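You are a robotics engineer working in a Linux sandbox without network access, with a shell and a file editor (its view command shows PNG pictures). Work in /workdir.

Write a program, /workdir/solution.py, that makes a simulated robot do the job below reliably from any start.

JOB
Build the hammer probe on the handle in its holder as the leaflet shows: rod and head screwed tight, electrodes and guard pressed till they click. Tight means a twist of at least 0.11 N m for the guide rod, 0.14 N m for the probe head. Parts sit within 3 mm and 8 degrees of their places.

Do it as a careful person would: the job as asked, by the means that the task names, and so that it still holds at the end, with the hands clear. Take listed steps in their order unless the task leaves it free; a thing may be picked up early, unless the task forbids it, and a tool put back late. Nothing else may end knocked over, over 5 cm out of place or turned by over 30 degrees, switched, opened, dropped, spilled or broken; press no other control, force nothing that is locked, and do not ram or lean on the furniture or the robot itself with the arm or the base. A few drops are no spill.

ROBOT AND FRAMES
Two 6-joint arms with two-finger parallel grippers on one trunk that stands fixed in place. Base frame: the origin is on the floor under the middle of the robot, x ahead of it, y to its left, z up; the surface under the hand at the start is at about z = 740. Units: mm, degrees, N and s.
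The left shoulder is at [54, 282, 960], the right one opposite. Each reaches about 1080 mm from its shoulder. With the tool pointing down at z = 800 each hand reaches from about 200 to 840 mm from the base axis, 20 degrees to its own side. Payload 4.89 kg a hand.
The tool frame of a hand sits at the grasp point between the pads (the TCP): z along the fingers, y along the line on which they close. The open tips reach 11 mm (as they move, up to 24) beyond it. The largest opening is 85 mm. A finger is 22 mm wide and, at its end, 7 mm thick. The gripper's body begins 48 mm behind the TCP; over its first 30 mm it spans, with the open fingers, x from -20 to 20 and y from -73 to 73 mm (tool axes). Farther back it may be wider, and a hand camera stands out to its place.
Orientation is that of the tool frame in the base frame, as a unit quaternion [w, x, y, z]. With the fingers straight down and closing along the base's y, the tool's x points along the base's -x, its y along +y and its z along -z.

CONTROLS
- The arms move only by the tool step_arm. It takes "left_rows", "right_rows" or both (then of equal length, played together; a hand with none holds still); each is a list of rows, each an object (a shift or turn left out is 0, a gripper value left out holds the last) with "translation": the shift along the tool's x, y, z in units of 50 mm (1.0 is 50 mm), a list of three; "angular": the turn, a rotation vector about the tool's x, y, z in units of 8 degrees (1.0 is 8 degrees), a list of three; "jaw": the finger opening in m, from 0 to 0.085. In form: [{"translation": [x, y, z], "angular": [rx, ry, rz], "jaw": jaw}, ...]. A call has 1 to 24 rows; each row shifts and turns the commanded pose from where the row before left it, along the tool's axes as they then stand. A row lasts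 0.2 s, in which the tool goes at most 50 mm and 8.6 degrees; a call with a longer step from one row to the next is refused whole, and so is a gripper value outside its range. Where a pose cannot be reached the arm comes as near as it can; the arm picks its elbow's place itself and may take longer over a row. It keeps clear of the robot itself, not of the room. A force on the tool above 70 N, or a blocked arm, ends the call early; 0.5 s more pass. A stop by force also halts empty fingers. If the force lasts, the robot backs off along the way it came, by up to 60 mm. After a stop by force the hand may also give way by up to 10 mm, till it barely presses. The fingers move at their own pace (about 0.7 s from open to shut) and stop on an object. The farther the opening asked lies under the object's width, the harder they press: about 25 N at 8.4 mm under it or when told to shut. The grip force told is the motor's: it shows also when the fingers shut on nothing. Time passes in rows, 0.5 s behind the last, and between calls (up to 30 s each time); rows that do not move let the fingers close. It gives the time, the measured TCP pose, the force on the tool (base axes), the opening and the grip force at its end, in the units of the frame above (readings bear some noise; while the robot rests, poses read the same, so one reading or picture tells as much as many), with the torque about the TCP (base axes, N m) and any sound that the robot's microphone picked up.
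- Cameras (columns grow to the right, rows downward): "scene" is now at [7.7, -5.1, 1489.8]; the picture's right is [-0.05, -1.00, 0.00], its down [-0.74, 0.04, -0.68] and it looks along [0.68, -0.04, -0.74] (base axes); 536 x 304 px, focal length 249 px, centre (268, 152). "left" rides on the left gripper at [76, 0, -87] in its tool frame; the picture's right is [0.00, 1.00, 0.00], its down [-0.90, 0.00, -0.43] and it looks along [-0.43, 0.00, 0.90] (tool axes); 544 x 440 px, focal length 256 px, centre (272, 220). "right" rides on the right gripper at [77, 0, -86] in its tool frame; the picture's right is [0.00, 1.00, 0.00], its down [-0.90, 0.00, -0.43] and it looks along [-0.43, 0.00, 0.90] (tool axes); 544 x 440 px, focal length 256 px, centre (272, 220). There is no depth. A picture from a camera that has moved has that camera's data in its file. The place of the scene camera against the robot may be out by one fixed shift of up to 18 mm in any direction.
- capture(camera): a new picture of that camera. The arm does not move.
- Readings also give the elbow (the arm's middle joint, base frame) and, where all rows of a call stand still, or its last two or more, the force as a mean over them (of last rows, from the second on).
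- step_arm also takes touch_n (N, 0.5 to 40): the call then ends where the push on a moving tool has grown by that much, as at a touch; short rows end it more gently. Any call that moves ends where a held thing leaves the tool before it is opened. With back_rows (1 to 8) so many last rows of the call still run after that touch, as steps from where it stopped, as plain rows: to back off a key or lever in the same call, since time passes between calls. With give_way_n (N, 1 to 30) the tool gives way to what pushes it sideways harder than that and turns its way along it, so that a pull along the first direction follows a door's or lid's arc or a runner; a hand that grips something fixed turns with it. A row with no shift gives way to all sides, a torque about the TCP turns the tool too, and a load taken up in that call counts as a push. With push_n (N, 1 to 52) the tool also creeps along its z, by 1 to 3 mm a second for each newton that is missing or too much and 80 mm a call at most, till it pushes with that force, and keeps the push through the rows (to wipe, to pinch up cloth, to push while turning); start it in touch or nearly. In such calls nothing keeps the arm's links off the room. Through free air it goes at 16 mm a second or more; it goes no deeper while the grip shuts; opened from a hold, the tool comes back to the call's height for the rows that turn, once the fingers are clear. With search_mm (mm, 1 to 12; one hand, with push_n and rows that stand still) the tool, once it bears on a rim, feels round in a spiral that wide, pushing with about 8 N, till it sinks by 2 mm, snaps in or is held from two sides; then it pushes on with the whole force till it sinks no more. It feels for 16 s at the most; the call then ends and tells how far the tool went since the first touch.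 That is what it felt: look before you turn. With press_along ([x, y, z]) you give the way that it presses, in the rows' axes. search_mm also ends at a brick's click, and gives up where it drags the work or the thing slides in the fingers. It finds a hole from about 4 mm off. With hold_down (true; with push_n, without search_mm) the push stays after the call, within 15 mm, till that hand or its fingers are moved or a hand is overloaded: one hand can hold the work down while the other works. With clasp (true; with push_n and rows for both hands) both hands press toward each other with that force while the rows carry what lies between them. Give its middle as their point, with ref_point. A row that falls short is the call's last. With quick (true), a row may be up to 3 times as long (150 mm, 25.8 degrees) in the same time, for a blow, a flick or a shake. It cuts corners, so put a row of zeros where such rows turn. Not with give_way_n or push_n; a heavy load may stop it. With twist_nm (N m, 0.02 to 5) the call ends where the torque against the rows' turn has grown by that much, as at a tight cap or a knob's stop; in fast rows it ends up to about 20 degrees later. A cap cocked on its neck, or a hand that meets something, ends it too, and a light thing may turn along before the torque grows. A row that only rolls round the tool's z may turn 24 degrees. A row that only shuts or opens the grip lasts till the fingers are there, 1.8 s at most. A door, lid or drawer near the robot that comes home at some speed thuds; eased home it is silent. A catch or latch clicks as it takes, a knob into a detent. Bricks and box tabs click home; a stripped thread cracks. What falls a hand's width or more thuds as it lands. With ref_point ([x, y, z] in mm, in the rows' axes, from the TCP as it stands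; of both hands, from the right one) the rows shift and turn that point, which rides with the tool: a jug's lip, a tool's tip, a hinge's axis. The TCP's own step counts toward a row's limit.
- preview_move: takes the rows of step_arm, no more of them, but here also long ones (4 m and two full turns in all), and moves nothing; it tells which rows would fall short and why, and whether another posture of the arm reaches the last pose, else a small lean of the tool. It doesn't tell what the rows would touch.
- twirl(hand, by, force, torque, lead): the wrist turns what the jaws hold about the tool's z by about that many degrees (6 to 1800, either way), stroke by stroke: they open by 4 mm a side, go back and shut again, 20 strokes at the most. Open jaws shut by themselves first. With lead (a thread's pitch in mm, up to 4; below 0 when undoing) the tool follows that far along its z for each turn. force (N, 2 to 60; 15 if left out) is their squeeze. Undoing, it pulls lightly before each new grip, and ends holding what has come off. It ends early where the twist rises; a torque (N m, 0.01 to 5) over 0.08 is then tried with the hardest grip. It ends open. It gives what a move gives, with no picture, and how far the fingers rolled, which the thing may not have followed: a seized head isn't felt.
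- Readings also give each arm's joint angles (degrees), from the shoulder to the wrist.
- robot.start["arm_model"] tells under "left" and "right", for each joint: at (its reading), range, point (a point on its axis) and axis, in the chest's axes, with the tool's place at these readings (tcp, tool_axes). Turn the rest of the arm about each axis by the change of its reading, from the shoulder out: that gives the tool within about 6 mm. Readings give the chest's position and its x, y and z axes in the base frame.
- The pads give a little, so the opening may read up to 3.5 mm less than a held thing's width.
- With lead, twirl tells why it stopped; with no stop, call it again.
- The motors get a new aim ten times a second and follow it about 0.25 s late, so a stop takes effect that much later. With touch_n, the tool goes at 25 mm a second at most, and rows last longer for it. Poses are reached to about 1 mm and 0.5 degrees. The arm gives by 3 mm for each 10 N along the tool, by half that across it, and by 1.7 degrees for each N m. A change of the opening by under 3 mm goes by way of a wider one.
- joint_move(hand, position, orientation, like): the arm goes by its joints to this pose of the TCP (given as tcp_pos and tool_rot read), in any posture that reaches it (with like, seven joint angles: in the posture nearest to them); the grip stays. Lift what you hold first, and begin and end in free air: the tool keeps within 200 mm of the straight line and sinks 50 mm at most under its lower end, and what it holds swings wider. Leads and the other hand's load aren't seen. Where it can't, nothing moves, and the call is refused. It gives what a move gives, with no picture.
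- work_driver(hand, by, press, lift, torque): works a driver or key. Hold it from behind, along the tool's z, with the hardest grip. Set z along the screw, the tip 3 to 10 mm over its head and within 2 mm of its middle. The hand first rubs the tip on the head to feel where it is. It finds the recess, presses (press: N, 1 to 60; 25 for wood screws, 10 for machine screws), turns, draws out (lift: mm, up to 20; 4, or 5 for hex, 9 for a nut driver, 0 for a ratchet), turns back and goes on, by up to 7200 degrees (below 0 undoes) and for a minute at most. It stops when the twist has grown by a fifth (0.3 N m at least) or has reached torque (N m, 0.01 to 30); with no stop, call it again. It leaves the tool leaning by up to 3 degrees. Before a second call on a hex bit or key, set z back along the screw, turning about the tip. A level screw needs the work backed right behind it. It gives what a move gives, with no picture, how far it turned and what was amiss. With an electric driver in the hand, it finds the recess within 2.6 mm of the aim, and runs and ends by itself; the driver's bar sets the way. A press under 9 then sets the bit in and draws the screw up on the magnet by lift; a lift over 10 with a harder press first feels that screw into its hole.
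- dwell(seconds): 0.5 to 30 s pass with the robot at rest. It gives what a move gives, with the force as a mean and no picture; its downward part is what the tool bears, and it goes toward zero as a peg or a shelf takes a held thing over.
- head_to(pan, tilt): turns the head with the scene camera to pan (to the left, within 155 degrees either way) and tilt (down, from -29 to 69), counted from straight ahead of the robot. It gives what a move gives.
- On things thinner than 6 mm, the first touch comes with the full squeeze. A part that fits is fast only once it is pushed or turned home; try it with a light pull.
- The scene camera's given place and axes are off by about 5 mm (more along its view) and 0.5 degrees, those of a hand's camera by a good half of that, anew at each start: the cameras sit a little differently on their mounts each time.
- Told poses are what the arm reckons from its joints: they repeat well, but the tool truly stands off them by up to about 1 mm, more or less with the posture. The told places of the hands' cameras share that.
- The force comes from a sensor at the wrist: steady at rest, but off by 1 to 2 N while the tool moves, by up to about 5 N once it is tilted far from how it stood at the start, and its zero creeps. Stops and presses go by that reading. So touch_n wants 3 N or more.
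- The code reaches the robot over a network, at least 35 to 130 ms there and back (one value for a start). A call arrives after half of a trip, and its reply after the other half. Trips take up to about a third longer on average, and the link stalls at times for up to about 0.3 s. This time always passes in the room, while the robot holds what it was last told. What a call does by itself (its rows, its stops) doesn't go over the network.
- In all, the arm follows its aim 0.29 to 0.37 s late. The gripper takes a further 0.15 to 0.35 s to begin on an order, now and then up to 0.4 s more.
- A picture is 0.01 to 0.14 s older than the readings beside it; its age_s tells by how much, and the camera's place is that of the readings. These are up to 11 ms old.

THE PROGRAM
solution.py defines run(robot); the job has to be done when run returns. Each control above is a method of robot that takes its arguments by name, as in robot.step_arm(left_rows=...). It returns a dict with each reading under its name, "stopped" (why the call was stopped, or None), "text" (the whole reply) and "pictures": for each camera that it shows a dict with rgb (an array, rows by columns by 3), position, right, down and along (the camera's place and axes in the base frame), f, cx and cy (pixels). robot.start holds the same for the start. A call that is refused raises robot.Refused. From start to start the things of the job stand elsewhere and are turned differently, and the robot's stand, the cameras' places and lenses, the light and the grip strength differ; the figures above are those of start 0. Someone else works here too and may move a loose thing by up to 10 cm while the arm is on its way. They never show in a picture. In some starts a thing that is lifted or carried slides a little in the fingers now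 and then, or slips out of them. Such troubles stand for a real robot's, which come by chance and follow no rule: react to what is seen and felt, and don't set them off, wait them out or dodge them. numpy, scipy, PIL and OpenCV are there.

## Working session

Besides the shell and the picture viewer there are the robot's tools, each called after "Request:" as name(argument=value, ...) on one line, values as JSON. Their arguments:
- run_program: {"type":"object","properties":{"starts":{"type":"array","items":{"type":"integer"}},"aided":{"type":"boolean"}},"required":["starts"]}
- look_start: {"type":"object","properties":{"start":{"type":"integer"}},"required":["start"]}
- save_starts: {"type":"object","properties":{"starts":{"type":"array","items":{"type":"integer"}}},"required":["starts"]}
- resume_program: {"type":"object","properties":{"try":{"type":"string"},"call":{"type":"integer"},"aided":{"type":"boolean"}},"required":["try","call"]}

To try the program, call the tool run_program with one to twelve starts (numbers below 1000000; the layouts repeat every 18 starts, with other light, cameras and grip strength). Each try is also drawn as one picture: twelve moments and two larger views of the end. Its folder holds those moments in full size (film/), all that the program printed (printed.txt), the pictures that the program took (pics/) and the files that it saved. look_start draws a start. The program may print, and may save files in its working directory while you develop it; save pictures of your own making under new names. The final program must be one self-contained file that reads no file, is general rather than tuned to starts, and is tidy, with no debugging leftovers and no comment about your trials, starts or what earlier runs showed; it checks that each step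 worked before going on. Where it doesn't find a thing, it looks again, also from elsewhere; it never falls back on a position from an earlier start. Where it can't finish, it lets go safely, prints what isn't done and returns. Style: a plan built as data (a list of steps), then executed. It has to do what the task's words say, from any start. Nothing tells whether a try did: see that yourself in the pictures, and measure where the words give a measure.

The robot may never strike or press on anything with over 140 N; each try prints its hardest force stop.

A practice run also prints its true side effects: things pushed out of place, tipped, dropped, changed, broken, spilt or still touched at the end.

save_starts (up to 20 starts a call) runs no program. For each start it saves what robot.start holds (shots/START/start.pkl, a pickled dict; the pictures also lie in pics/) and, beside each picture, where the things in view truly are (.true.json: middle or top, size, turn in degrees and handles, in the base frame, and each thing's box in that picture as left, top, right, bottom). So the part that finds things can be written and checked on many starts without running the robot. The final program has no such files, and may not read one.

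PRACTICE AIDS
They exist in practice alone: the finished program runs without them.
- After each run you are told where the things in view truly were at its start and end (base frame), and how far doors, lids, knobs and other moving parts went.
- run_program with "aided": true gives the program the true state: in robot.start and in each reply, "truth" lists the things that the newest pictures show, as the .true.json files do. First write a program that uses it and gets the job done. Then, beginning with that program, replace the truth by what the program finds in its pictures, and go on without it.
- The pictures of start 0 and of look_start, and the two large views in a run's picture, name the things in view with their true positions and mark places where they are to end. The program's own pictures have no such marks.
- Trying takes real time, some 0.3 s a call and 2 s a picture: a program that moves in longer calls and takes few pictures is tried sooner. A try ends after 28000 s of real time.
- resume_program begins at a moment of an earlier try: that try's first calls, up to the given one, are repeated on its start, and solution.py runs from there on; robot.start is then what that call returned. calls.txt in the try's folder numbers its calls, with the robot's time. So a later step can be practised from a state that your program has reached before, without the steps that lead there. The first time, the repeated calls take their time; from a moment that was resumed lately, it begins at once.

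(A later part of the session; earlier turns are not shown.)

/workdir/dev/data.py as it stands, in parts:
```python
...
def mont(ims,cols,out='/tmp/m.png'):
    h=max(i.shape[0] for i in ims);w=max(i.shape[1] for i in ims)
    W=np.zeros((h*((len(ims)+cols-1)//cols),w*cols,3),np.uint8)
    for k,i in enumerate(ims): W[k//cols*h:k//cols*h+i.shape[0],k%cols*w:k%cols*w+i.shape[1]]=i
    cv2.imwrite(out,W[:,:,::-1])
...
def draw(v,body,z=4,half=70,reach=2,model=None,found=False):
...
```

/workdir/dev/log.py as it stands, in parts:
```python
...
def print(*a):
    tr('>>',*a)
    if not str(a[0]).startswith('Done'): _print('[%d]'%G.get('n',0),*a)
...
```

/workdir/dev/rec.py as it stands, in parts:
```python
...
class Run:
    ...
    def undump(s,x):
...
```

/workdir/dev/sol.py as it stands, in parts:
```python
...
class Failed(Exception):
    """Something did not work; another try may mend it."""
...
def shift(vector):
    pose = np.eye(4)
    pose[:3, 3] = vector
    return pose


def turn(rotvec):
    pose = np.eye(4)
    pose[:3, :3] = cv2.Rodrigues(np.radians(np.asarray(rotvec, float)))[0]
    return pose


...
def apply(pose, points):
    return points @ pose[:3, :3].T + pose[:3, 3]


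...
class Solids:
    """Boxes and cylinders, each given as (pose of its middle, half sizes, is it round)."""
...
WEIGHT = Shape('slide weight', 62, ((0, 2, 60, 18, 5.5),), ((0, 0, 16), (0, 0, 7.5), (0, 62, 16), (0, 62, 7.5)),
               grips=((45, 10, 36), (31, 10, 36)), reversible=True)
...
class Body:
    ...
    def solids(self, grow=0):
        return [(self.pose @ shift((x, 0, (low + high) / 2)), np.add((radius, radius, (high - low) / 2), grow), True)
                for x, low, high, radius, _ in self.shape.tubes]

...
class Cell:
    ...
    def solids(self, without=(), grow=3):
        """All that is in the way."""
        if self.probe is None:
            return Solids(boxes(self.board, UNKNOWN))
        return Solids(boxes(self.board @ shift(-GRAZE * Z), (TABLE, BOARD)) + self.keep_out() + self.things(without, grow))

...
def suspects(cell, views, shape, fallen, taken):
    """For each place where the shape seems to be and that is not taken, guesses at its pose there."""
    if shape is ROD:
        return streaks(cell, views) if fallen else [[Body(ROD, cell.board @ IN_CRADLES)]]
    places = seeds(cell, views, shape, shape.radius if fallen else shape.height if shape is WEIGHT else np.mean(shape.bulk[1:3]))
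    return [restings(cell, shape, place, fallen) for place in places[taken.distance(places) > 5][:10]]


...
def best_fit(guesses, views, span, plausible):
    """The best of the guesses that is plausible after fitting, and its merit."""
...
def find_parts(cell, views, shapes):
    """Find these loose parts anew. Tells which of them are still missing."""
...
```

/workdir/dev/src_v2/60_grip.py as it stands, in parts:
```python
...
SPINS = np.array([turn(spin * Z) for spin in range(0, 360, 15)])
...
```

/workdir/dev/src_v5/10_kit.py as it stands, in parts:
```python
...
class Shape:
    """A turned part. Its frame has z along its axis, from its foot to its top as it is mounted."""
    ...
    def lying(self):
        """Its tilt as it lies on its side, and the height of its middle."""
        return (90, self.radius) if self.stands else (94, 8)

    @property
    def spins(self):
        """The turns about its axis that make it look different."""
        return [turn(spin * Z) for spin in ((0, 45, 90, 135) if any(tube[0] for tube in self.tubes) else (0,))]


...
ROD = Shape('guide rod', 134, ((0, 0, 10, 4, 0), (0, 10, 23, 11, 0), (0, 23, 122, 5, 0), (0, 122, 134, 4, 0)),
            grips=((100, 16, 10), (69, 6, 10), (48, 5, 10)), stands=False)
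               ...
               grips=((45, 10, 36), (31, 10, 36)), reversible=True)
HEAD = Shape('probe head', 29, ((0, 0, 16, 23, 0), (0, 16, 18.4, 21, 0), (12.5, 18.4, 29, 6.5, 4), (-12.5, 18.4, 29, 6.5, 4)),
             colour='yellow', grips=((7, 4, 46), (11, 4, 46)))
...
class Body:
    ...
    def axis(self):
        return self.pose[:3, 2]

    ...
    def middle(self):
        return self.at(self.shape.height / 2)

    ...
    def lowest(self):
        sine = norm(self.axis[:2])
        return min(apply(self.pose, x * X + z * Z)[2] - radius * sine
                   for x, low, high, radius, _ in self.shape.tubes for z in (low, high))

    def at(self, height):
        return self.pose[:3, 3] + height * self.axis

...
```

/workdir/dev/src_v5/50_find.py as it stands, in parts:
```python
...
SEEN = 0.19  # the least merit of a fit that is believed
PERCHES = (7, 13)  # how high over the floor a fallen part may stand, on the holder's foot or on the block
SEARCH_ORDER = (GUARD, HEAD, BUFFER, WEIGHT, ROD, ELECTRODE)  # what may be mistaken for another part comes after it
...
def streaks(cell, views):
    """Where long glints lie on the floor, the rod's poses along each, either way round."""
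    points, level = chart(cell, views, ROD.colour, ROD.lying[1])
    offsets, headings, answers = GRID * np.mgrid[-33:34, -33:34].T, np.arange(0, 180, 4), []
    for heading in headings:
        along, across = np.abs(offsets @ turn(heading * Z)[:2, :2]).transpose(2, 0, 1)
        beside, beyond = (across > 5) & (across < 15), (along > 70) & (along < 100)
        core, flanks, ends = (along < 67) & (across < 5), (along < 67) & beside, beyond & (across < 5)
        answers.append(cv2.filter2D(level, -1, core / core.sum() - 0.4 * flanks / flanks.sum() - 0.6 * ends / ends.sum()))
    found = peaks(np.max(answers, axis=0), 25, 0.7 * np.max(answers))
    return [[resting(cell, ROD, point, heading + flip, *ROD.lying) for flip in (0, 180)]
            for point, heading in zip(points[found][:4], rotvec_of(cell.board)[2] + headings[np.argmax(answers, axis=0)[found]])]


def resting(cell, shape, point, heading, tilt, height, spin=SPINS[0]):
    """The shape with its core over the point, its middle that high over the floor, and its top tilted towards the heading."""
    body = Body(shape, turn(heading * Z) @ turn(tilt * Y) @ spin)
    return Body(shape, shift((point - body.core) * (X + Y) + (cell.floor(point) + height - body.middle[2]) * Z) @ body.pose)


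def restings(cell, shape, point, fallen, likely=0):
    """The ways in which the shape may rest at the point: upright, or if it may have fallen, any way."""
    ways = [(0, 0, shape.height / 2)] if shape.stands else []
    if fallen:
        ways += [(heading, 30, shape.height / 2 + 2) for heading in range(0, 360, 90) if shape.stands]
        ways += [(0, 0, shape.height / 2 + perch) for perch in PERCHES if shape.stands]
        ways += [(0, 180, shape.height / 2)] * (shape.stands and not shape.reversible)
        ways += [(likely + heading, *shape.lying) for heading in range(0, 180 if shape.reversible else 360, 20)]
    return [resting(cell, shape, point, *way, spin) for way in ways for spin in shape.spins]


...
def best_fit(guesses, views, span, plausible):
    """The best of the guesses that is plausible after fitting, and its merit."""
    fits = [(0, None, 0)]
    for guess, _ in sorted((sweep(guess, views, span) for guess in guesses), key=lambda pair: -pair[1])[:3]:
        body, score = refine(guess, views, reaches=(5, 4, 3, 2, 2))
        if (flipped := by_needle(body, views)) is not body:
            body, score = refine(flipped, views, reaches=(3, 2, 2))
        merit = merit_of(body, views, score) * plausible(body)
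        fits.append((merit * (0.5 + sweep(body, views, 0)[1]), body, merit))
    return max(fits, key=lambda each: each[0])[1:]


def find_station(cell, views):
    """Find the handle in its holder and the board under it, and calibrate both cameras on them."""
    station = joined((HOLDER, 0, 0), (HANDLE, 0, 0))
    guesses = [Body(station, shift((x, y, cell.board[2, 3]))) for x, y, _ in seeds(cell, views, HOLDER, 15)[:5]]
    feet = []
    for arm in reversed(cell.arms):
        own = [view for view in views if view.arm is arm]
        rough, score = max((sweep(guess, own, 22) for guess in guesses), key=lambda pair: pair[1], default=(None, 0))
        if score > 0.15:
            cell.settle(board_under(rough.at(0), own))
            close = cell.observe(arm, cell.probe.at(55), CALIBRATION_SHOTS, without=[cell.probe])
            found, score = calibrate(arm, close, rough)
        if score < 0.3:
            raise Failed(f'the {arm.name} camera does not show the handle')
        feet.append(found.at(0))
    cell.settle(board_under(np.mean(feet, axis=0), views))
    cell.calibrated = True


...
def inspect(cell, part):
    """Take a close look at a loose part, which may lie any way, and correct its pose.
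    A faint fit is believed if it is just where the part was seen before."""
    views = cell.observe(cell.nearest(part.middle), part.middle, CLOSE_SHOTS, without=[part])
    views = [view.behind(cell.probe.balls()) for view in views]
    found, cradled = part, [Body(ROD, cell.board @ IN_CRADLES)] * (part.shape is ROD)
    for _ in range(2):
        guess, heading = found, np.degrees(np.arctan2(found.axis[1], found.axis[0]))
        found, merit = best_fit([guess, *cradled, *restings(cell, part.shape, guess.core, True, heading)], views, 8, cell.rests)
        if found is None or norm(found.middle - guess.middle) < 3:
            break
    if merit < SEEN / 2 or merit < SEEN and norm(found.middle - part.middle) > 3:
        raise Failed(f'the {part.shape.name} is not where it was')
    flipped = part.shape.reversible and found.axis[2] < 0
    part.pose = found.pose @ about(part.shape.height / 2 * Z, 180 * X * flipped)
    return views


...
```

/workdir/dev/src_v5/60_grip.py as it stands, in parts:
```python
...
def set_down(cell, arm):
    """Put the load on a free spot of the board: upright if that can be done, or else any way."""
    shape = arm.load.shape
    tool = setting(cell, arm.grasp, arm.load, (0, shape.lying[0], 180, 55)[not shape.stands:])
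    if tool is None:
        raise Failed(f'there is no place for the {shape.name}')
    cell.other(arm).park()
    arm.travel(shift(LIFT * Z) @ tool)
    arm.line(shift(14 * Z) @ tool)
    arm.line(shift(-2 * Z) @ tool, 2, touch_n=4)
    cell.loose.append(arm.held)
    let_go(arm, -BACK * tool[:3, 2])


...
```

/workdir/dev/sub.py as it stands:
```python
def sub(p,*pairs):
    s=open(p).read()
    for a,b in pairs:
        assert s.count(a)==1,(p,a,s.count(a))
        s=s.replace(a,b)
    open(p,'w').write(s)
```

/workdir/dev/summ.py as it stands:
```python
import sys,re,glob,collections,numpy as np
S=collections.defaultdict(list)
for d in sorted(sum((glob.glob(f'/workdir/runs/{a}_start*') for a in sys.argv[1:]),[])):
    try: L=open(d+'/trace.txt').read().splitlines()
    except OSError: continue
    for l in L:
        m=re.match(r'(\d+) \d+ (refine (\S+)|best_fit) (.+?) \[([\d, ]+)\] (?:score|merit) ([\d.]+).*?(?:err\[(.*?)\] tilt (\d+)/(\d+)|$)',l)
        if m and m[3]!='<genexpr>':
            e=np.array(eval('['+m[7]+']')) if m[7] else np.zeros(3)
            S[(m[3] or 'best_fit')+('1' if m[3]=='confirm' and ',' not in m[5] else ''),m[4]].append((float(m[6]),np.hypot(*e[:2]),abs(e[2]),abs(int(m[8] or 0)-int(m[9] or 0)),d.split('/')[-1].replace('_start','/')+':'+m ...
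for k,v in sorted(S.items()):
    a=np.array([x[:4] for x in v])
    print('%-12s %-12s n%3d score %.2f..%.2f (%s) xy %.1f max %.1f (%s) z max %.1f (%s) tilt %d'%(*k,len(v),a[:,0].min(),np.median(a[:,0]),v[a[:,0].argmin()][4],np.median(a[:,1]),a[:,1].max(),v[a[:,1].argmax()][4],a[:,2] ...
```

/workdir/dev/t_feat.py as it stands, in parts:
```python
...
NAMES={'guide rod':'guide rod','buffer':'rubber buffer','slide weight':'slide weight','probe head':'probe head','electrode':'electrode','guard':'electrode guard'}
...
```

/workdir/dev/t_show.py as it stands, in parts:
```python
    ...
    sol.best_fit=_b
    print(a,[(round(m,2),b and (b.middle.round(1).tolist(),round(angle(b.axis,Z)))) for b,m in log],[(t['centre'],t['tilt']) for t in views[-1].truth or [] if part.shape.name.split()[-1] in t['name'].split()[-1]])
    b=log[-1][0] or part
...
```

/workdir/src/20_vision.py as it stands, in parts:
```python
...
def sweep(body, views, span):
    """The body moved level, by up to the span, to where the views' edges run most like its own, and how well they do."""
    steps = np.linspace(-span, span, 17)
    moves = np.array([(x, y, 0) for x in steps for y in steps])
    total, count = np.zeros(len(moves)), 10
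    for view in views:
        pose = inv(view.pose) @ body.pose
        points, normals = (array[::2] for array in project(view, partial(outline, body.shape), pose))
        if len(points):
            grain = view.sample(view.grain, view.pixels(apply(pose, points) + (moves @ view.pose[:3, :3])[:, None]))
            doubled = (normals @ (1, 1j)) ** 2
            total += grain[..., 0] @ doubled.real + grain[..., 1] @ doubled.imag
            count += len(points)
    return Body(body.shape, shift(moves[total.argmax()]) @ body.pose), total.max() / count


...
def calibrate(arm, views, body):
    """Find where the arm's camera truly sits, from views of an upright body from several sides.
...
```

View /tmp/m.png

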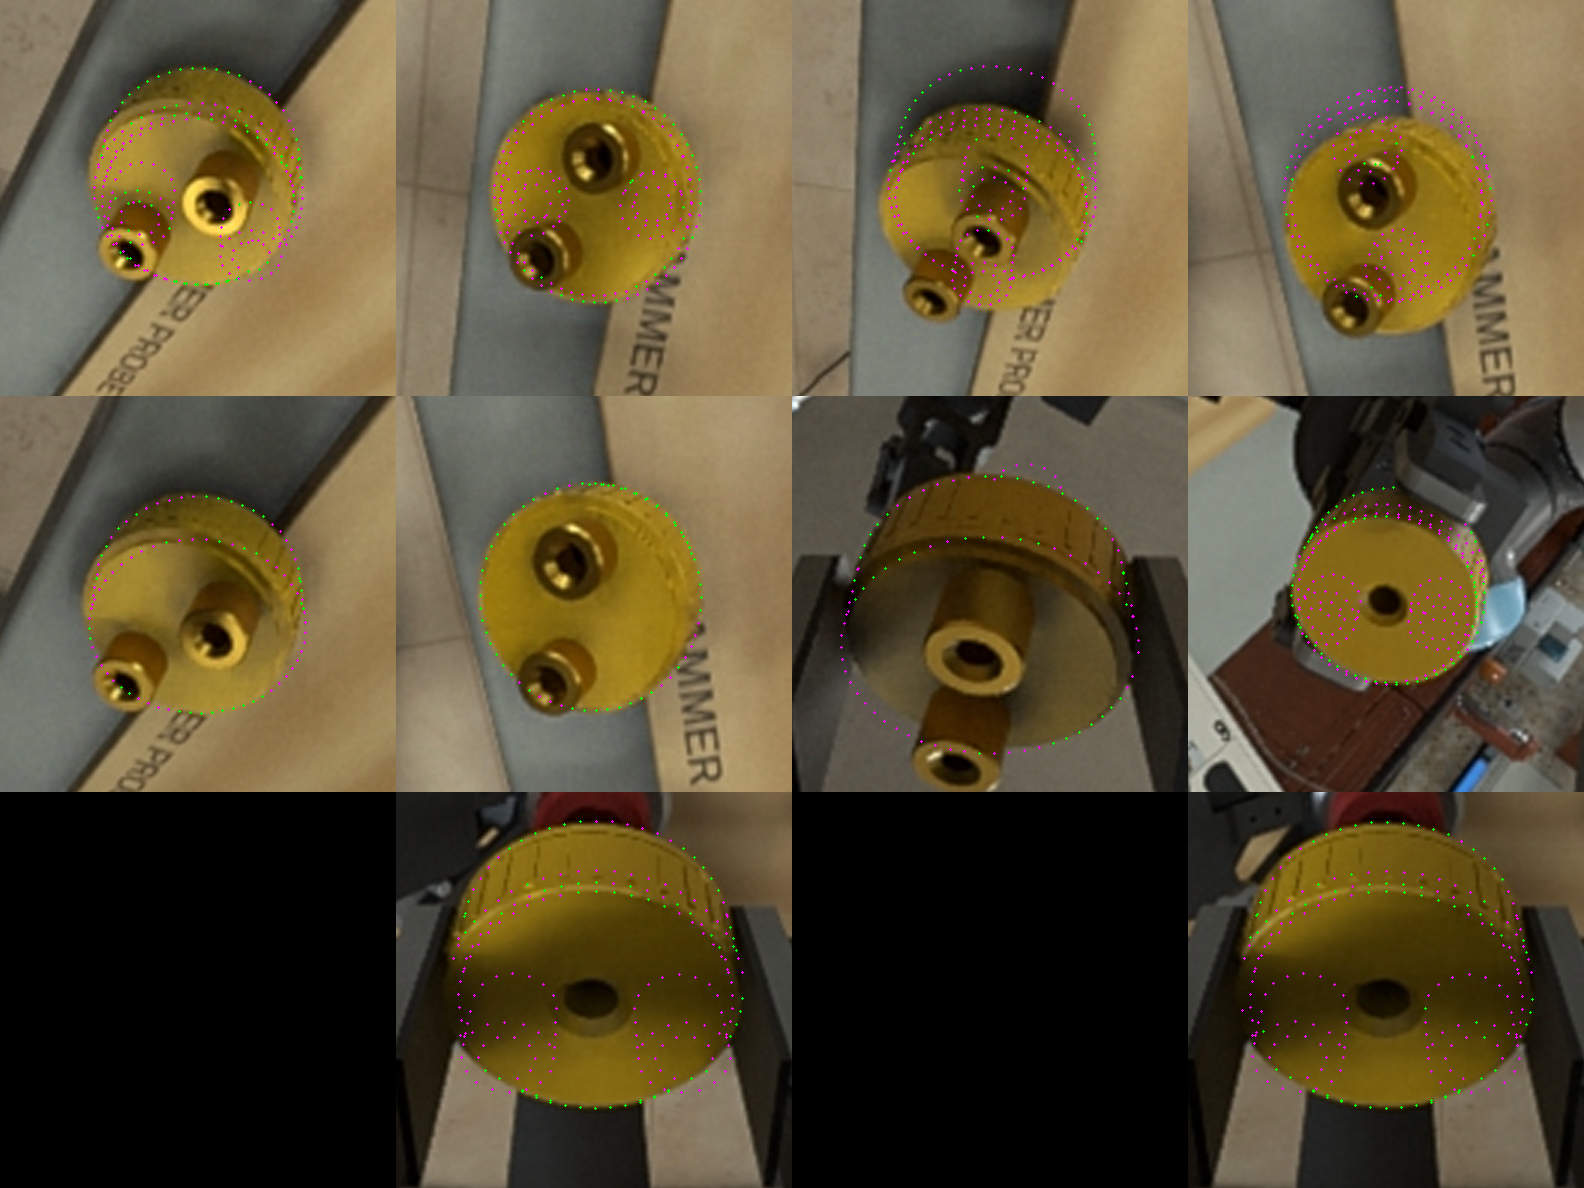

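```bash
cd /workdir && cat > /tmp/e.py <<'E'
from sub import sub
sub('/workdir/src/10_kit.py',('''        """Its tilt as it lies on its side, and the height of its middle."""
        return (90, self.radius) if self.stands else (94, 8)
''','''        """Its tilt as it lies on its side."""
        return 90 if self.stands else 94
'''),("HEAD = Shape('probe head', 29, ((0, 0, 16, 23, 0),","HEAD = Shape('probe head', 29, ((0, 0, 16, 23, 4.5),"))
sub('/workdir/src/20_vision.py',('''to where the views' edges run most like its own, and how well they do."""''','''to where the views' edges run most like its own,
    and how far that likeness is beyond chance."""'''),('total.max() / count\n','total.max() / np.sqrt(count)\n'))
sub('/workdir/src/50_find.py',('ROD.colour, ROD.lying[1])','ROD.colour, 8)'),('heading + flip, *ROD.lying)','heading + flip, ROD.lying)'),
('''def resting(cell, shape, point, heading, tilt, height, spin=SPINS[0]):
    """The shape with its core over the point, its middle that high over the floor, and its top tilted towards the heading."""
    body = Body(shape, turn(heading * Z) @ turn(tilt * Y) @ spin)
    return Body(shape, shift((point - body.core) * (X + Y) + (cell.floor(point) + height - body.middle[2]) * Z) @ body.pose)
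''','''def resting(cell, shape, point, heading, tilt, perch=0, spin=SPINS[0]):
    """The shape with its core over the point and its top tilted towards the heading, that high over the floor."""
    body = Body(shape, turn(heading * Z) @ turn(tilt * Y) @ spin)
    floor = cell.floor(point + (0 < tilt < 45) * shape.radius * turn(heading * Z)[:3, 0])
    return Body(shape, shift((point - body.core) * (X + Y) + (floor + perch - body.lowest) * Z) @ body.pose)
'''),
('''    ways = [(0, 0, shape.height / 2)] if shape.stands else []
    if fallen:
        ways += [(heading, 30, shape.height / 2 + 2) for heading in range(0, 360, 90) if shape.stands]
        ways += [(0, 0, shape.height / 2 + perch) for perch in PERCHES if shape.stands]
        ways += [(0, 180, shape.height / 2)] * (shape.stands and not shape.reversible)
        ways += [(likely + heading, *shape.lying) for heading''','''    ways = [(0, 0, 0)] if shape.stands else []
    if fallen:
        ways += [(heading, tilt, 0) for heading in range(0, 360, 90) for tilt in (15, 30) if shape.stands]
        ways += [(0, 0, perch) for perch in PERCHES if shape.stands]
        ways += [(0, 180, 0)] * (shape.stands and not shape.reversible)
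        ways += [(likely + heading, shape.lying, 0) for heading'''),
('key=lambda pair: -pair[1])[:3]:','key=lambda pair: -pair[1])[:4]:'),
('merit * (0.5 + sweep(body, views, 0)[1]), body','merit * max(sweep(body, views, 0)[1], 0.1), body'),
('        if score > 0.15:\n            cell.settle','        if score > 2:\n            cell.settle'),
('''            found, score = calibrate(arm, close, rough)
        if score < 0.3:
            raise Failed(f'the {arm.name} camera does not show the handle')
        feet.append(found.at(0))
''','''            found, score = calibrate(arm, close, rough)
            feet += [found.at(0)] * bool(score > 0.3)
    if len(feet) < 2 or norm(feet[0] - feet[1]) > 4.5:
        raise Failed('the cameras do not agree on where the handle is')
'''))
sub('/workdir/src/60_grip.py',('shape.lying[0]','shape.lying'))
sub('/workdir/dev/t_show.py',("for t in views[-1].truth or []","for t in views[-1].truth or []"))
E
dev/py /tmp/e.py && python dev/build.py && grep -n "lying" src/*.py dev/t_fall.py dev/t_room.py| cut -c1-140; dev/py dev/t_show.py 028/85:298:inspect 028/85:318:inspect 028/85:383:inspect 028/85:478:inspect 026/67:472:inspect 028/85:659:inspect
```

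```text
src/10_kit.py:26:    def lying(self):
src/50_find.py:53:    return [[resting(cell, ROD, point, heading + flip, ROD.lying) for flip in (0, 180)]
src/50_find.py:71:        ways += [(likely + heading, shape.lying, 0) for heading in range(0, 180 if shape.reversible else 360, 20)]
src/50_find.py:92:    """A lying electrode's sleeve looks alike from both ends: it lies the way on which the needle glints."""
src/60_grip.py:205:    tool = setting(cell, arm.grasp, arm.load, (0, shape.lying, 180, 55)[not shape.stands:])
028/85:298:inspect [(np.float64(0.32), ([499.5, 38.3, 761.3], 18))] []
028/85:318:inspect [(np.float64(0.31), ([499.4, 38.1, 760.9], 18)), (np.float64(0.43), ([499.5, 38.1, 760.8], 18))] []
028/85:383:inspect [(np.float64(0.27), ([499.5, 38.5, 761.2], 19)), (np.float64(0.46), ([499.6, 38.5, 761.1], 18))] []
028/85:478:inspect [(np.float64(0.3), ([499.6, 38.3, 760.7], 18)), (np.float64(0.43), ([499.6, 38.3, 760.8], 18))] []
026/67:472:inspect [(np.float64(0.43), ([499.0, 38.9, 761.0], 18)), (np.float64(0.43), ([499.0, 38.9, 761.0], 18))] [([500.0, 38.0, 761.0], 18)]
028/85:659:inspect [(np.float64(0.47), ([589.3, -19.7, 762.9], 179))] []
```

View /tmp/m.png

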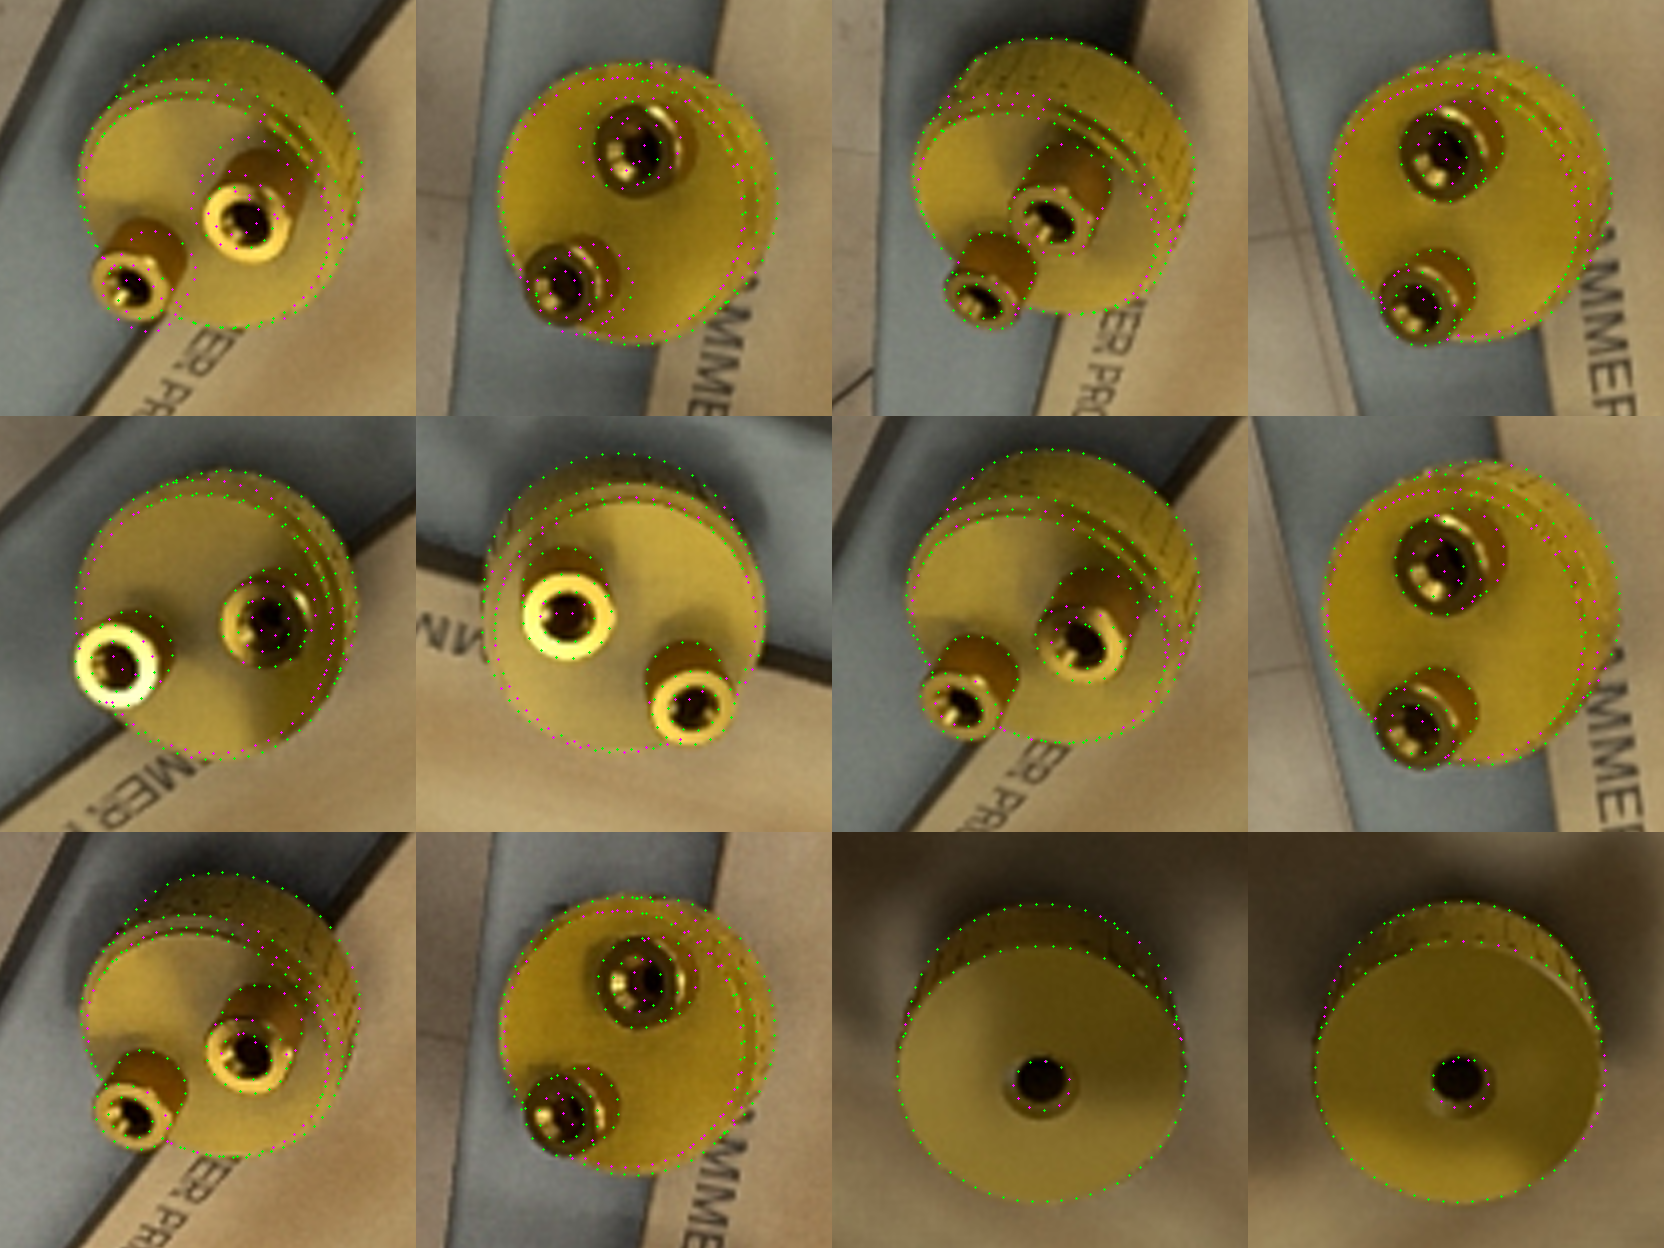

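```bash
cd /workdir && cat > /tmp/e.py <<'E'
from sub import sub
sub('/workdir/src/10_kit.py',("[turn(spin * Z) for spin in ((0, 45, 90, 135) if any(tube[0] for tube in self.tubes) else (0,))]","SPINS[:12:2] if any(tube[0] for tube in self.tubes) else SPINS[:1]"))
sub('/workdir/src/50_find.py',('''        if found is None or norm(found.middle - guess.middle) < 3:
''','''        if found is None:
'''))
E
dev/py /tmp/e.py && python dev/build.py && time dev/py dev/t_re.py inspect 024 026 027; time dev/py dev/t_re.py examine 024 026 027
```

```text
024/55:39 guide rod old 3.1(0.28) new 0.9
024/59:40 guide rod old 16.4(0.25) new 0.7
024/59:547 electrode old 2.9(0.57) new 3.2
024/59:567 electrode old 3.0(0.54) new 3.1
026/62:332 buffer old 9.7(0.14) new 0.8
026/62:351 buffer old 10.9(0.20) new 1.2
026/62:373 buffer old 9.5(0.22) new 1.0
026/62:392 buffer old 8.2(0.20) new 1.1
026/67:107 guide rod old 251.4(0.02) new -1.0
026/67:147 guide rod old 4.8(0.25) new 4.7
026/69:528 electrode old 17.4(0.06) new -1.0
027/72:488 electrode old 13.9(0.37) new 0.7
027/72:515 electrode old 13.7(0.38) new 1.1
027/72:856 electrode old 13.2(0.34) new 1.5
337
026/67:842 electrode there 0 old 29.0(0.23) new -1.0 tilt -1
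027/77:777 electrode there 0 old 28.1(0.23) new -1.0 tilt -1
027/81:200 buffer there 1 old 4.5(0.09) new 0.7 tilt 39
353
real	2m37.982s
user	5m0.732s
sys	0m2.314s

real	1m16.419s
user	2m25.571s
sys	0m2.068s
```

```bash
cd /workdir && cat > dev/t_refind2.py <<'E'
# all recorded surveys of aided runs: prints those with misses or errors
from rec import *
import sys,time,glob,re
from t_feat import NAMES
from multiprocessing import Pool
bf=sol.best_fit; LOG=[]
def logged(*a):
    b,m=bf(*a)
    if b: LOG.append((b,m))
    return b,m
sol.best_fit=logged
def one(d):
    run,st=re.findall(r'(\d+)_start(\d+)',d)[0]; R=Run(run,st); out=[]; n=0
    for e in [e for e in R.vis if e[0]=='find_parts'][:int(sys.argv[1])]:
        cell,views,shapes=R.undump(e[3]); LOG.clear(); t0=time.process_time(); miss=find_parts(cell,views,shapes); M={id(b):m for b,m in LOG}; n+=1
        T=[t for v in views for t in v.truth or []]
        def err(b): return min([norm(b.middle-t['centre']) for t in T if t['name']==NAMES[b.shape.name]],default=0)
        bad=[b for b in cell.loose if err(b)>4 or M[id(b)]<0.23]
        if miss or bad: out.append('%s/%s:%d %.0fs %s '%(run,st,e[2],time.process_time()-t0,[m.name for m in miss])+' '.join('%s %.1f/%.2f'%(b.shape.name.split()[-1][:3],err(b),M[id(b)]) for b in bad))
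    return out,n
with Pool(2) as p:
    N=0
    for o,n in p.imap(one,sorted(sum((glob.glob('/workdir/runs/%s_start*'%r) for r in sys.argv[2:]),[]))):
        N+=n
        for l in o: print(l,flush=True)
print(N)
E
time dev/py dev/t_refind2.py 4 024 026 027 028
```

```text
024/53:163 3s [] buf 4.6/0.35
024/55:35 3s [] rod 4.6/0.28
024/56:35 3s [] gua 5.7/0.20
024/56:261 3s [] gua 4.5/0.33
024/58:67 4s [] rod 5.2/0.29
024/59:36 3s [] rod 5.1/0.25
024/61:35 3s [] buf 5.0/0.21
026/62:328 3s [] buf 10.5/0.21
026/63:35 3s [] buf 4.1/0.20
026/63:68 6s [] buf 8.9/0.23
026/64:449 1s [] gua 2.5/0.22
026/66:35 10s [] hea 1.1/0.22
026/67:83 11s ['electrode'] hea 1.5/0.21
026/67:93 12s ['electrode'] 
026/67:103 12s [] hea 4.8/0.24 rod 256.4/0.36 ele 67.6/0.26
027/70:35 8s ['slide weight'] 
027/72:35 5s [] rod 4.9/0.28
027/74:77 5s [] ele 7.8/0.38
027/74:87 4s [] ele 4.0/0.36
027/77:35 3s [] ele 4.9/0.54
027/77:285 3s [] ele 4.3/0.40
027/77:477 3s [] ele 4.8/0.50
027/77:701 7s [] ele 6.5/0.53
027/79:36 4s [] buf 2.8/0.22
027/80:187 4s [] hea 7.4/0.25
027/81:35 3s [] buf 4.1/0.21
027/81:210 6s ['buffer'] 
027/81:220 7s ['buffer'] ele 0.9/0.21
027/81:230 6s ['buffer'] 
028/85:35 4s [] hea 0.0/0.23
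028/85:313 2s [] hea 0.0/0.23
028/88:35 9s ['slide weight'] 
028/93:70 10s ['electrode'] 
028/93:107 10s ['electrode'] buf 0.0/0.21
028/93:117 13s ['electrode'] 
129
real	5m2.511s
user	9m4.932s
sys	0m9.998s
```

```bash
cd /workdir && grep -h "missing" runs/028_start88/trace.txt runs/027_start70/trace.txt | head -4; grep -c "missing \['" runs/028_start*/trace.txt | tr '\n' ' '; cat > /tmp/r.py <<'E'
from rec import *
import sys
ims=[]
for run,st in (('028','88'),('027','70')):
    R=Run(run,st); e=[e for e in R.vis if e[0]=='find_parts'][0]
    cell,views,shapes=R.undump(e[3]); cell.loose=[]
    true=np.array([513,168,780.])
    taken=Solids(cell.holder.solids()+cell.probe.solids())
    for gs in suspects(cell,views,WEIGHT,False,taken):
        b,m=best_fit(gs,views,22,cell.rests); print(st,gs[0].middle.round(),b and b.middle.round(1),round(m,2))
    ims+=[draw(v,Body(WEIGHT,shift(true-31*Z)),3,60) for v in views]
mont(ims,4)
E
dev/py /tmp/r.py
```

```text
35 50 missing []
35 50 missing ['slide weight']
44 67 missing []
77 126 missing []
runs/028_start82/trace.txt:0 runs/028_start83/trace.txt:0 runs/028_start84/trace.txt:0 runs/028_start85/trace.txt:9 runs/028_start86/trace.txt:0 runs/028_start87/trace.txt:0 runs/028_start88/trace.txt:0 runs/028_start89/trace.txt:0 runs/028_start90/trace.txt:0 runs/028_start91/trace.txt:0 runs/028_start92/trace.txt:0 runs/028_start93/trace.txt:18 88 [815. 397. 769.] None 0
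88 [509. 169. 769.] None 0
88 [ 860. -299.  769.] None 0
88 [584. 148. 778.] None 0
88 [581. 193. 778.] [567.2 212.1 779.8] 0.03
88 [584. 106. 778.] [591.8 103.7 779.3] 0.08
88 [ 575. -236.  778.] [ 589.4 -238.2  777.7] 0.06
88 [596. 271. 778.] [617.  255.9 778.4] 0.01
88 [791. 328. 769.] None 0
88 [827.  -5. 778.] [836.7  14.3 779.5] 0.09
70 [815. 397. 769.] None 0
70 [ 860. -302.  769.] [ 840.  -294.5  777. ] 0.06
70 [509. 169. 769.] None 0
70 [584. 109. 778.] [592.1 103.5 778.2] 0.08
70 [584. 142. 778.] None 0
70 [821.  -5. 778.] [835.8  15.  779.3] 0.07
70 [ 575. -239.  778.] [ 587.5 -235.   779. ] 0.05
70 [ 632. -164.  778.] None 0
70 [581. 190. 778.] [560.9 206.6 776. ] 0.02
70 [ 665. -164.  778.] [ 664.2 -150.2  776.7] 0.05
```

View /tmp/m.png

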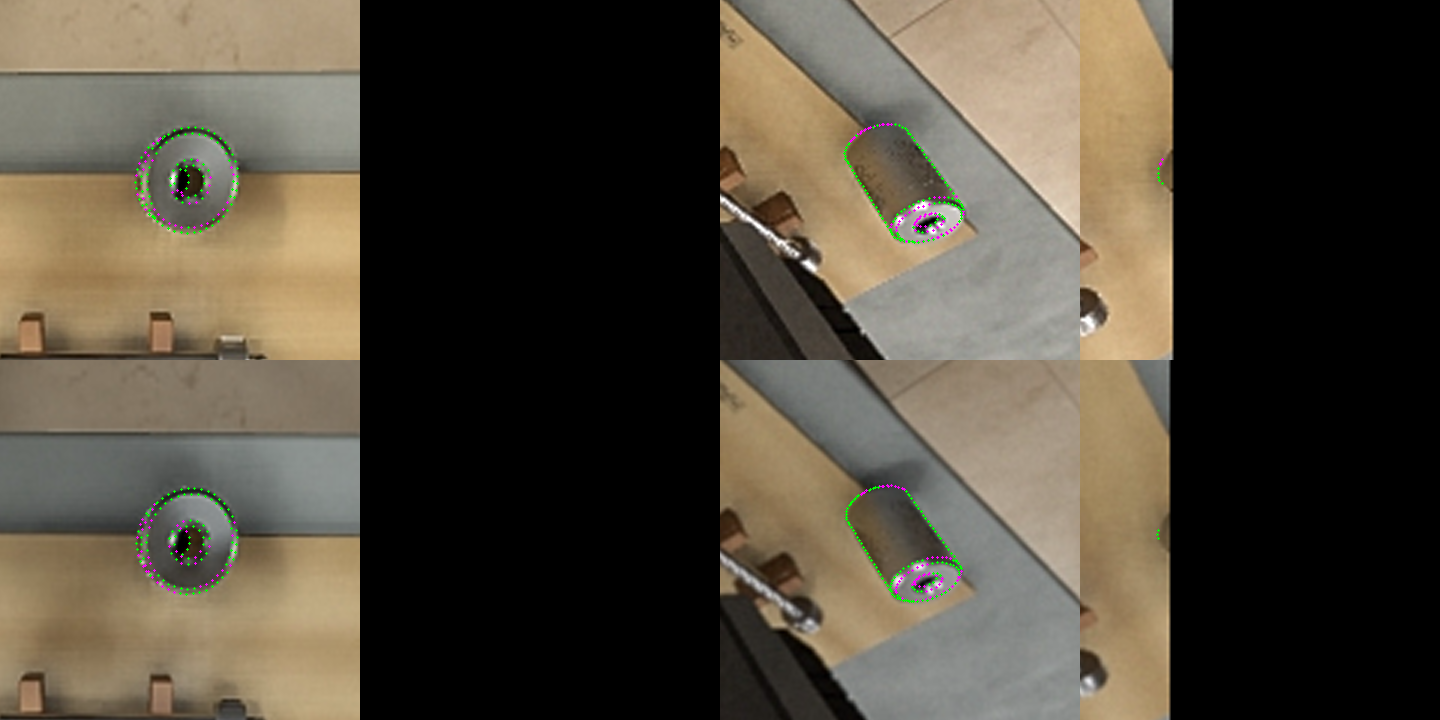

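```bash
cd /workdir && cat > /tmp/e.py <<'E'
from sub import sub
sub('/workdir/src/10_kit.py',('''        sine = norm(self.axis[:2])
        return min(apply(self.pose, x * X + z * Z)[2] - radius * sine
                   for x, low, high, radius, _ in self.shape.tubes for z in (low, high))
''','''        rims = [(x, z, radius) for x, low, high, radius, _ in self.shape.tubes for z in (low, high)]
        return min(apply(self.pose, x * X + z * Z)[2] - radius * norm(self.axis[:2]) for x, z, radius in (*rims, *self.shape.rings))
'''))
sub('/workdir/src/50_find.py',('''    ways = [(0, 0, 0)] if shape.stands else []
''','''    ways = [(0, 0, perch) for perch in PERCHES[:2 + fallen] if shape.stands]
'''),('''        ways += [(0, 0, perch) for perch in PERCHES if shape.stands]
''',''),('''PERCHES = (7, 13)  # how high over the floor a fallen part may stand, on the holder's foot or on the block''',
'''PERCHES = (0, 8, 13)  # how high a part may stand: on the floor, on the board's rim or the holder's foot, on the block'''))
E
dev/py /tmp/e.py && python dev/build.py && time dev/py dev/t_refind2.py 3 024 026 027 028
```

```text
024/55:35 5s [] rod 4.6/0.28
024/56:35 5s [] gua 5.3/0.21
024/56:68 6s [] gua 7.1/0.30 ele 8.9/0.51
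024/56:261 4s [] gua 7.9/0.33
024/58:67 6s [] rod 5.2/0.29
024/59:36 5s [] rod 5.1/0.25
024/61:35 5s [] buf 5.0/0.21
026/63:35 5s [] buf 4.1/0.20
026/64:35 5s [] gua 4.1/0.32
026/64:449 2s [] gua 2.5/0.22
026/66:35 13s [] hea 1.1/0.22
026/67:83 14s ['electrode'] 
026/67:93 15s ['electrode'] 
027/72:35 8s [] rod 4.9/0.28
027/74:77 7s [] ele 7.8/0.38
027/77:35 5s [] ele 4.9/0.54
027/77:285 6s [] ele 8.3/0.75 ele 4.3/0.40
027/77:477 5s [] ele 4.8/0.50
027/79:36 7s [] buf 2.8/0.22
027/80:187 7s [] hea 7.4/0.25
027/81:35 5s [] buf 4.1/0.21
027/81:210 9s ['buffer'] 
027/81:220 10s ['buffer'] ele 1.5/0.22
028/93:70 13s ['electrode'] 
028/93:107 13s ['electrode'] 
107
real	5m24.525s
user	10m1.680s
sys	0m7.348s
```

```bash
cd /workdir && cat > /tmp/e.py <<'E'
from sub import sub
sub('/workdir/src/50_find.py',('''    ways = [(0, 0, perch) for perch in PERCHES[:2 + fallen] if shape.stands]
''','''    rim = cell.floor(point + shape.radius * SPINS[:, :3, 0]).max() - cell.floor(point)
    ways = [(0, 0, perch) for perch in {0, rim, *PERCHES * fallen} if shape.stands]
'''),('''PERCHES = (0, 8, 13)  # how high a part may stand: on the floor, on the board's rim or the holder's foot, on the block''',
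'''PERCHES = (7, 13)  # how high over the floor a fallen part may stand, on the holder's foot or on the block'''))
E
dev/py /tmp/e.py && python dev/build.py && time dev/py dev/t_refind2.py 3 024 026 027 028
```

```text
024/55:35 3s [] rod 4.6/0.28
024/56:35 3s [] gua 5.2/0.21
024/56:68 5s [] gua 7.4/0.30
024/56:261 3s [] gua 8.8/0.34
024/58:67 4s [] rod 5.2/0.29
024/59:36 3s [] rod 5.1/0.25
024/61:35 3s [] buf 4.6/0.22
026/63:35 3s [] buf 4.1/0.20
026/64:449 1s [] gua 2.5/0.22
026/66:35 9s [] hea 1.1/0.22
026/67:83 10s ['electrode'] hea 1.5/0.21
026/67:93 12s ['electrode'] 
027/71:199 3s [] buf 4.8/0.28
027/72:35 6s [] rod 4.9/0.28
027/74:77 5s [] ele 7.8/0.38
027/77:35 3s [] ele 4.9/0.54
027/77:285 4s [] ele 4.3/0.40
027/77:477 3s [] ele 4.8/0.50
027/79:36 4s [] buf 2.8/0.22
027/80:187 5s [] hea 7.4/0.25
027/81:35 3s [] buf 4.1/0.21
027/81:210 7s ['buffer'] 
027/81:220 8s ['buffer'] ele 0.9/0.21
028/93:70 10s ['electrode'] 
028/93:107 11s ['electrode'] buf 0.0/0.21
107
real	3m49.607s
user	7m0.679s
sys	0m7.117s
```

```bash
cd /workdir && dev/py dev/summ.py 028 | cut -c1-110; for s in 82 83 84 85 86 87 88 89 90 91 92; do awk -v s=$s '/ tighten /{printf "%s T:", s} /twist ->/{printf " %s",$NF} /let_go/{if(f)print ""; f=0} / tighten /{f=1}' runs/028_start$s/trace.txt | tr '\n' ' ' | sed "s/ $s T:/\n$s T:/g" | awk '{n=NF; printf "%s n=%d zero %s last:",$1,n-2,$4; for(i=n-7;i<=n;i++) if(i>2) printf " %s",$i; print ""}'; done
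```

```text
best_fit     buffer       n 25 score 0.41..0.51 (028/84:143) xy 0.0 max 0.0 (028/82:156) z max 0.0 (028/82:156
best_fit     electrode    n 23 score 0.42..0.57 (028/85:768) xy 0.0 max 0.0 (028/82:369) z max 0.0 (028/82:369
best_fit     guard        n 13 score 0.02..0.43 (028/84:407) xy 0.0 max 0.0 (028/82:432) z max 0.0 (028/82:432
best_fit     guide rod    n 29 score 0.21..0.32 (028/93:453) xy 0.0 max 0.0 (028/82:39) z max 0.0 (028/82:39) 
best_fit     probe head   n 20 score 0.00..0.43 (028/85:298) xy 0.0 max 0.0 (028/82:280) z max 0.0 (028/82:280
best_fit     slide weight n 11 score 0.40..0.46 (028/86:185) xy 0.0 max 0.0 (028/82:215) z max 0.0 (028/82:215
confirm      buffer       n 47 score 0.43..0.55 (028/84:146) xy 0.0 max 0.0 (028/82:159) z max 0.0 (028/82:159
confirm      electrode    n 46 score 0.35..0.44 (028/84:349) xy 0.0 max 0.0 (028/82:372) z max 0.0 (028/82:372
confirm      guard        n 22 score 0.46..0.50 (028/84:433) xy 0.0 max 0.0 (028/82:436) z max 0.0 (028/82:436
confirm      guide rod    n 55 score 0.14..0.40 (028/93:187) xy 0.0 max 0.0 (028/82:42) z max 0.0 (028/82:42) 
confirm      probe head   n 36 score 0.26..0.46 (028/85:498) xy 0.0 max 0.0 (028/82:284) z max 0.0 (028/82:284
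confirm      slide weight n 22 score 0.49..0.55 (028/86:187) xy 0.0 max 0.0 (028/82:217) z max 0.0 (028/82:217
confirm1     buffer       n 48 score 0.02..0.52 (028/82:162) xy 0.0 max 0.0 (028/82:159) z max 0.0 (028/82:159
confirm1     electrode    n 46 score 0.27..0.40 (028/85:774) xy 0.0 max 0.0 (028/82:372) z max 0.0 (028/82:372
confirm1     guard        n 22 score 0.43..0.49 (028/84:433) xy 0.0 max 0.0 (028/82:436) z max 0.0 (028/82:436
confirm1     guide rod    n 60 score 0.09..0.42 (028/93:262) xy 0.0 max 0.0 (028/82:42) z max 0.0 (028/82:42) 
confirm1     probe head   n 36 score 0.18..0.43 (028/85:498) xy 0.0 max 0.0 (028/82:284) z max 0.0 (028/82:284
confirm1     slide weight n 22 score 0.45..0.54 (028/85:235) xy 0.0 max 0.0 (028/82:217) z max 0.0 (028/82:217
examine      buffer       n 24 score 0.00..0.42 (028/82:168) xy 0.0 max 0.0 (028/82:168) z max 0.0 (028/82:168
examine      electrode    n 23 score 0.00..0.50 (028/89:416) xy 0.0 max 0.0 (028/82:398) z max 0.0 (028/82:398
examine      guard        n 12 score 0.00..0.46 (028/84:414) xy 0.0 max 0.0 (028/82:463) z max 0.0 (028/82:463
examine      guide rod    n 18 score 0.05..0.33 (028/93:97) xy 0.0 max 0.0 (028/82:151) z max 0.0 (028/82:151)
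examine      probe head   n 18 score 0.00..0.48 (028/85:303) xy 0.0 max 0.0 (028/82:363) z max 0.0 (028/82:363
examine      slide weight n 11 score 0.37..0.44 (028/84:207) xy 0.0 max 0.0 (028/82:242) z max 0.0 (028/82:242
sight_load   buffer       n220 score 0.07..0.37 (028/85:212) xy 0.0 max 0.0 (028/82:196) z max 0.0 (028/82:196
sight_load   electrode    n220 score 0.07..0.25 (028/87:421) xy 0.0 max 0.0 (028/82:385) z max 0.0 (028/82:385
sight_load   guard        n110 score 0.12..0.34 (028/83:477) xy 0.0 max 0.0 (028/82:448) z max 0.0 (028/82:448
sight_load   guide rod    n185 score 0.08..0.20 (028/83:75) xy 0.0 max 0.0 (028/82:53) z max 0.0 (028/82:53) t
sight_load   probe head   n240 score 0.04..0.17 (028/85:516) xy 0.0 max 0.0 (028/82:299) z max 0.0 (028/82:299
sight_load   slide weight n110 score 0.11..0.31 (028/84:195) xy 0.0 max 0.0 (028/82:228) z max 0.0 (028/82:228
sight_probe  handle       n 40 score 0.29..0.40 (028/92:72) xy 0.0 max 0.0 (028/82:71) z max 0.0 (028/82:71) t
sight_probe  probe        n266 score 0.30..0.46 (028/92:309) xy 0.0 max 0.0 (028/82:168) z max 0.0 (028/82:168
82 n=32 zero 0.02 last: 0.22 0.28 0.27 0.28 0.29 0.29 0.28 0.49
83 n=45 zero -0.03 last: 0.22 0.22 0.25 0.25 0.26 0.26 0.35 0.41
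84 n=22 zero -0.02 last: 0.12 0.15 0.15 0.17 0.15 0.18 0.22 0.39
85 n=55 zero 0.06 last: 0.19 0.23 0.23 0.25 0.24 0.22 0.31 0.39
86 n=26 zero -0.16 last: 0.19 0.18 0.18 0.23 0.23 0.24 0.29 0.34
87 n=47 zero 0.15 last: 0.23 0.27 0.26 0.26 0.24 0.32 0.35 0.38
88 n=29 zero 0.02 last: 0.19 0.21 0.19 0.23 0.25 0.24 0.35 0.43
89 n=60 zero 0.15 last: 0.19 0.19 0.24 0.23 0.22 0.24 0.31 0.39
90 n=28 zero -0.04 last: 0.15 0.16 0.18 0.16 0.19 0.17 0.32 0.53
91 n=46 zero 0.05 last: 0.2 0.2 0.19 0.24 0.27 0.24 0.28 0.43
92 n=46 zero 0.11 last: 0.15 0.17 0.19 0.18 0.18 0.23 0.36 0.34
```

```bash
cd /workdir && cat > dev/tq.py <<'E'
import sys,glob,re,numpy as np
for d in sorted(sum((glob.glob(f'/workdir/runs/{a}_start*') for a in sys.argv[1:]),[])):
    out=[]; cur=None; name=''
    for l in open(d+'/trace.txt'):
        if '=====' in l: name='rod' if 'guide' in l else 'head'
        if re.search(r' tighten $',l.rstrip('\n')): cur=[name,[]]; out.append(cur)
        if cur and ' jaw ' in l: cur[1].append([])
        if 'twist ->' in l: cur[1][-1].append(float(l.split()[-1]))
    for name,gs in out:
        gs=[g for g in gs if g]; z=np.mean(gs[-2][-4:]); print(d[-2:],name,'strokes',len(gs)//2,'n',len(gs[-1]),'last',np.round(np.array(gs[-1][-8:])-z,2))
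E
python dev/tq.py 028
```

```text
82 rod strokes 1 n 12 last [0.25 0.2  0.21 0.22 0.15 0.21 0.3  0.31]
82 head strokes 1 n 11 last [0.18 0.24 0.23 0.24 0.25 0.25 0.24 0.45]
83 rod strokes 2 n 9 last [-0.01  0.    0.08  0.12  0.12  0.15  0.14  0.08]
83 head strokes 1 n 11 last [0.21 0.21 0.24 0.24 0.25 0.25 0.34 0.4 ]
84 rod strokes 1 n 5 last [0.11 0.21 0.3  0.27 0.24]
84 head strokes 1 n 8 last [0.15 0.18 0.18 0.2  0.18 0.21 0.25 0.42]
85 rod strokes 2 n 10 last [0.25 0.09 0.04 0.14 0.14 0.32 0.22 0.24]
85 head strokes 1 n 13 last [0.19 0.23 0.23 0.25 0.24 0.22 0.31 0.39]
86 rod strokes 1 n 8 last [0.17 0.19 0.12 0.17 0.16 0.26 0.3  0.32]
86 head strokes 1 n 9 last [0.2  0.18 0.18 0.24 0.24 0.24 0.3  0.34]
87 rod strokes 2 n 11 last [0.06 0.16 0.19 0.24 0.24 0.29 0.24 0.29]
87 head strokes 1 n 12 last [0.22 0.26 0.24 0.24 0.22 0.3  0.34 0.36]
88 rod strokes 1 n 9 last [0.2  0.18 0.22 0.22 0.23 0.21 0.22 0.34]
88 head strokes 1 n 11 last [0.18 0.2  0.18 0.22 0.24 0.24 0.34 0.42]
89 rod strokes 2 n 20 last [0.19 0.14 0.3  0.26 0.19 0.16 0.09 0.11]
89 head strokes 1 n 10 last [0.19 0.19 0.24 0.23 0.22 0.24 0.31 0.39]
90 rod strokes 1 n 10 last [0.1  0.11 0.15 0.14 0.18 0.14 0.03 0.44]
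90 head strokes 1 n 9 last [0.14 0.16 0.18 0.16 0.18 0.16 0.32 0.52]
91 rod strokes 2 n 11 last [0.09 0.11 0.09 0.15 0.14 0.21 0.24 0.16]
91 head strokes 1 n 10 last [0.19 0.19 0.18 0.23 0.26 0.23 0.27 0.42]
92 rod strokes 2 n 7 last [0.28 0.19 0.11 0.16 0.12 0.38 0.37]
92 head strokes 1 n 9 last [0.16 0.18 0.2  0.19 0.19 0.24 0.37 0.35]
```

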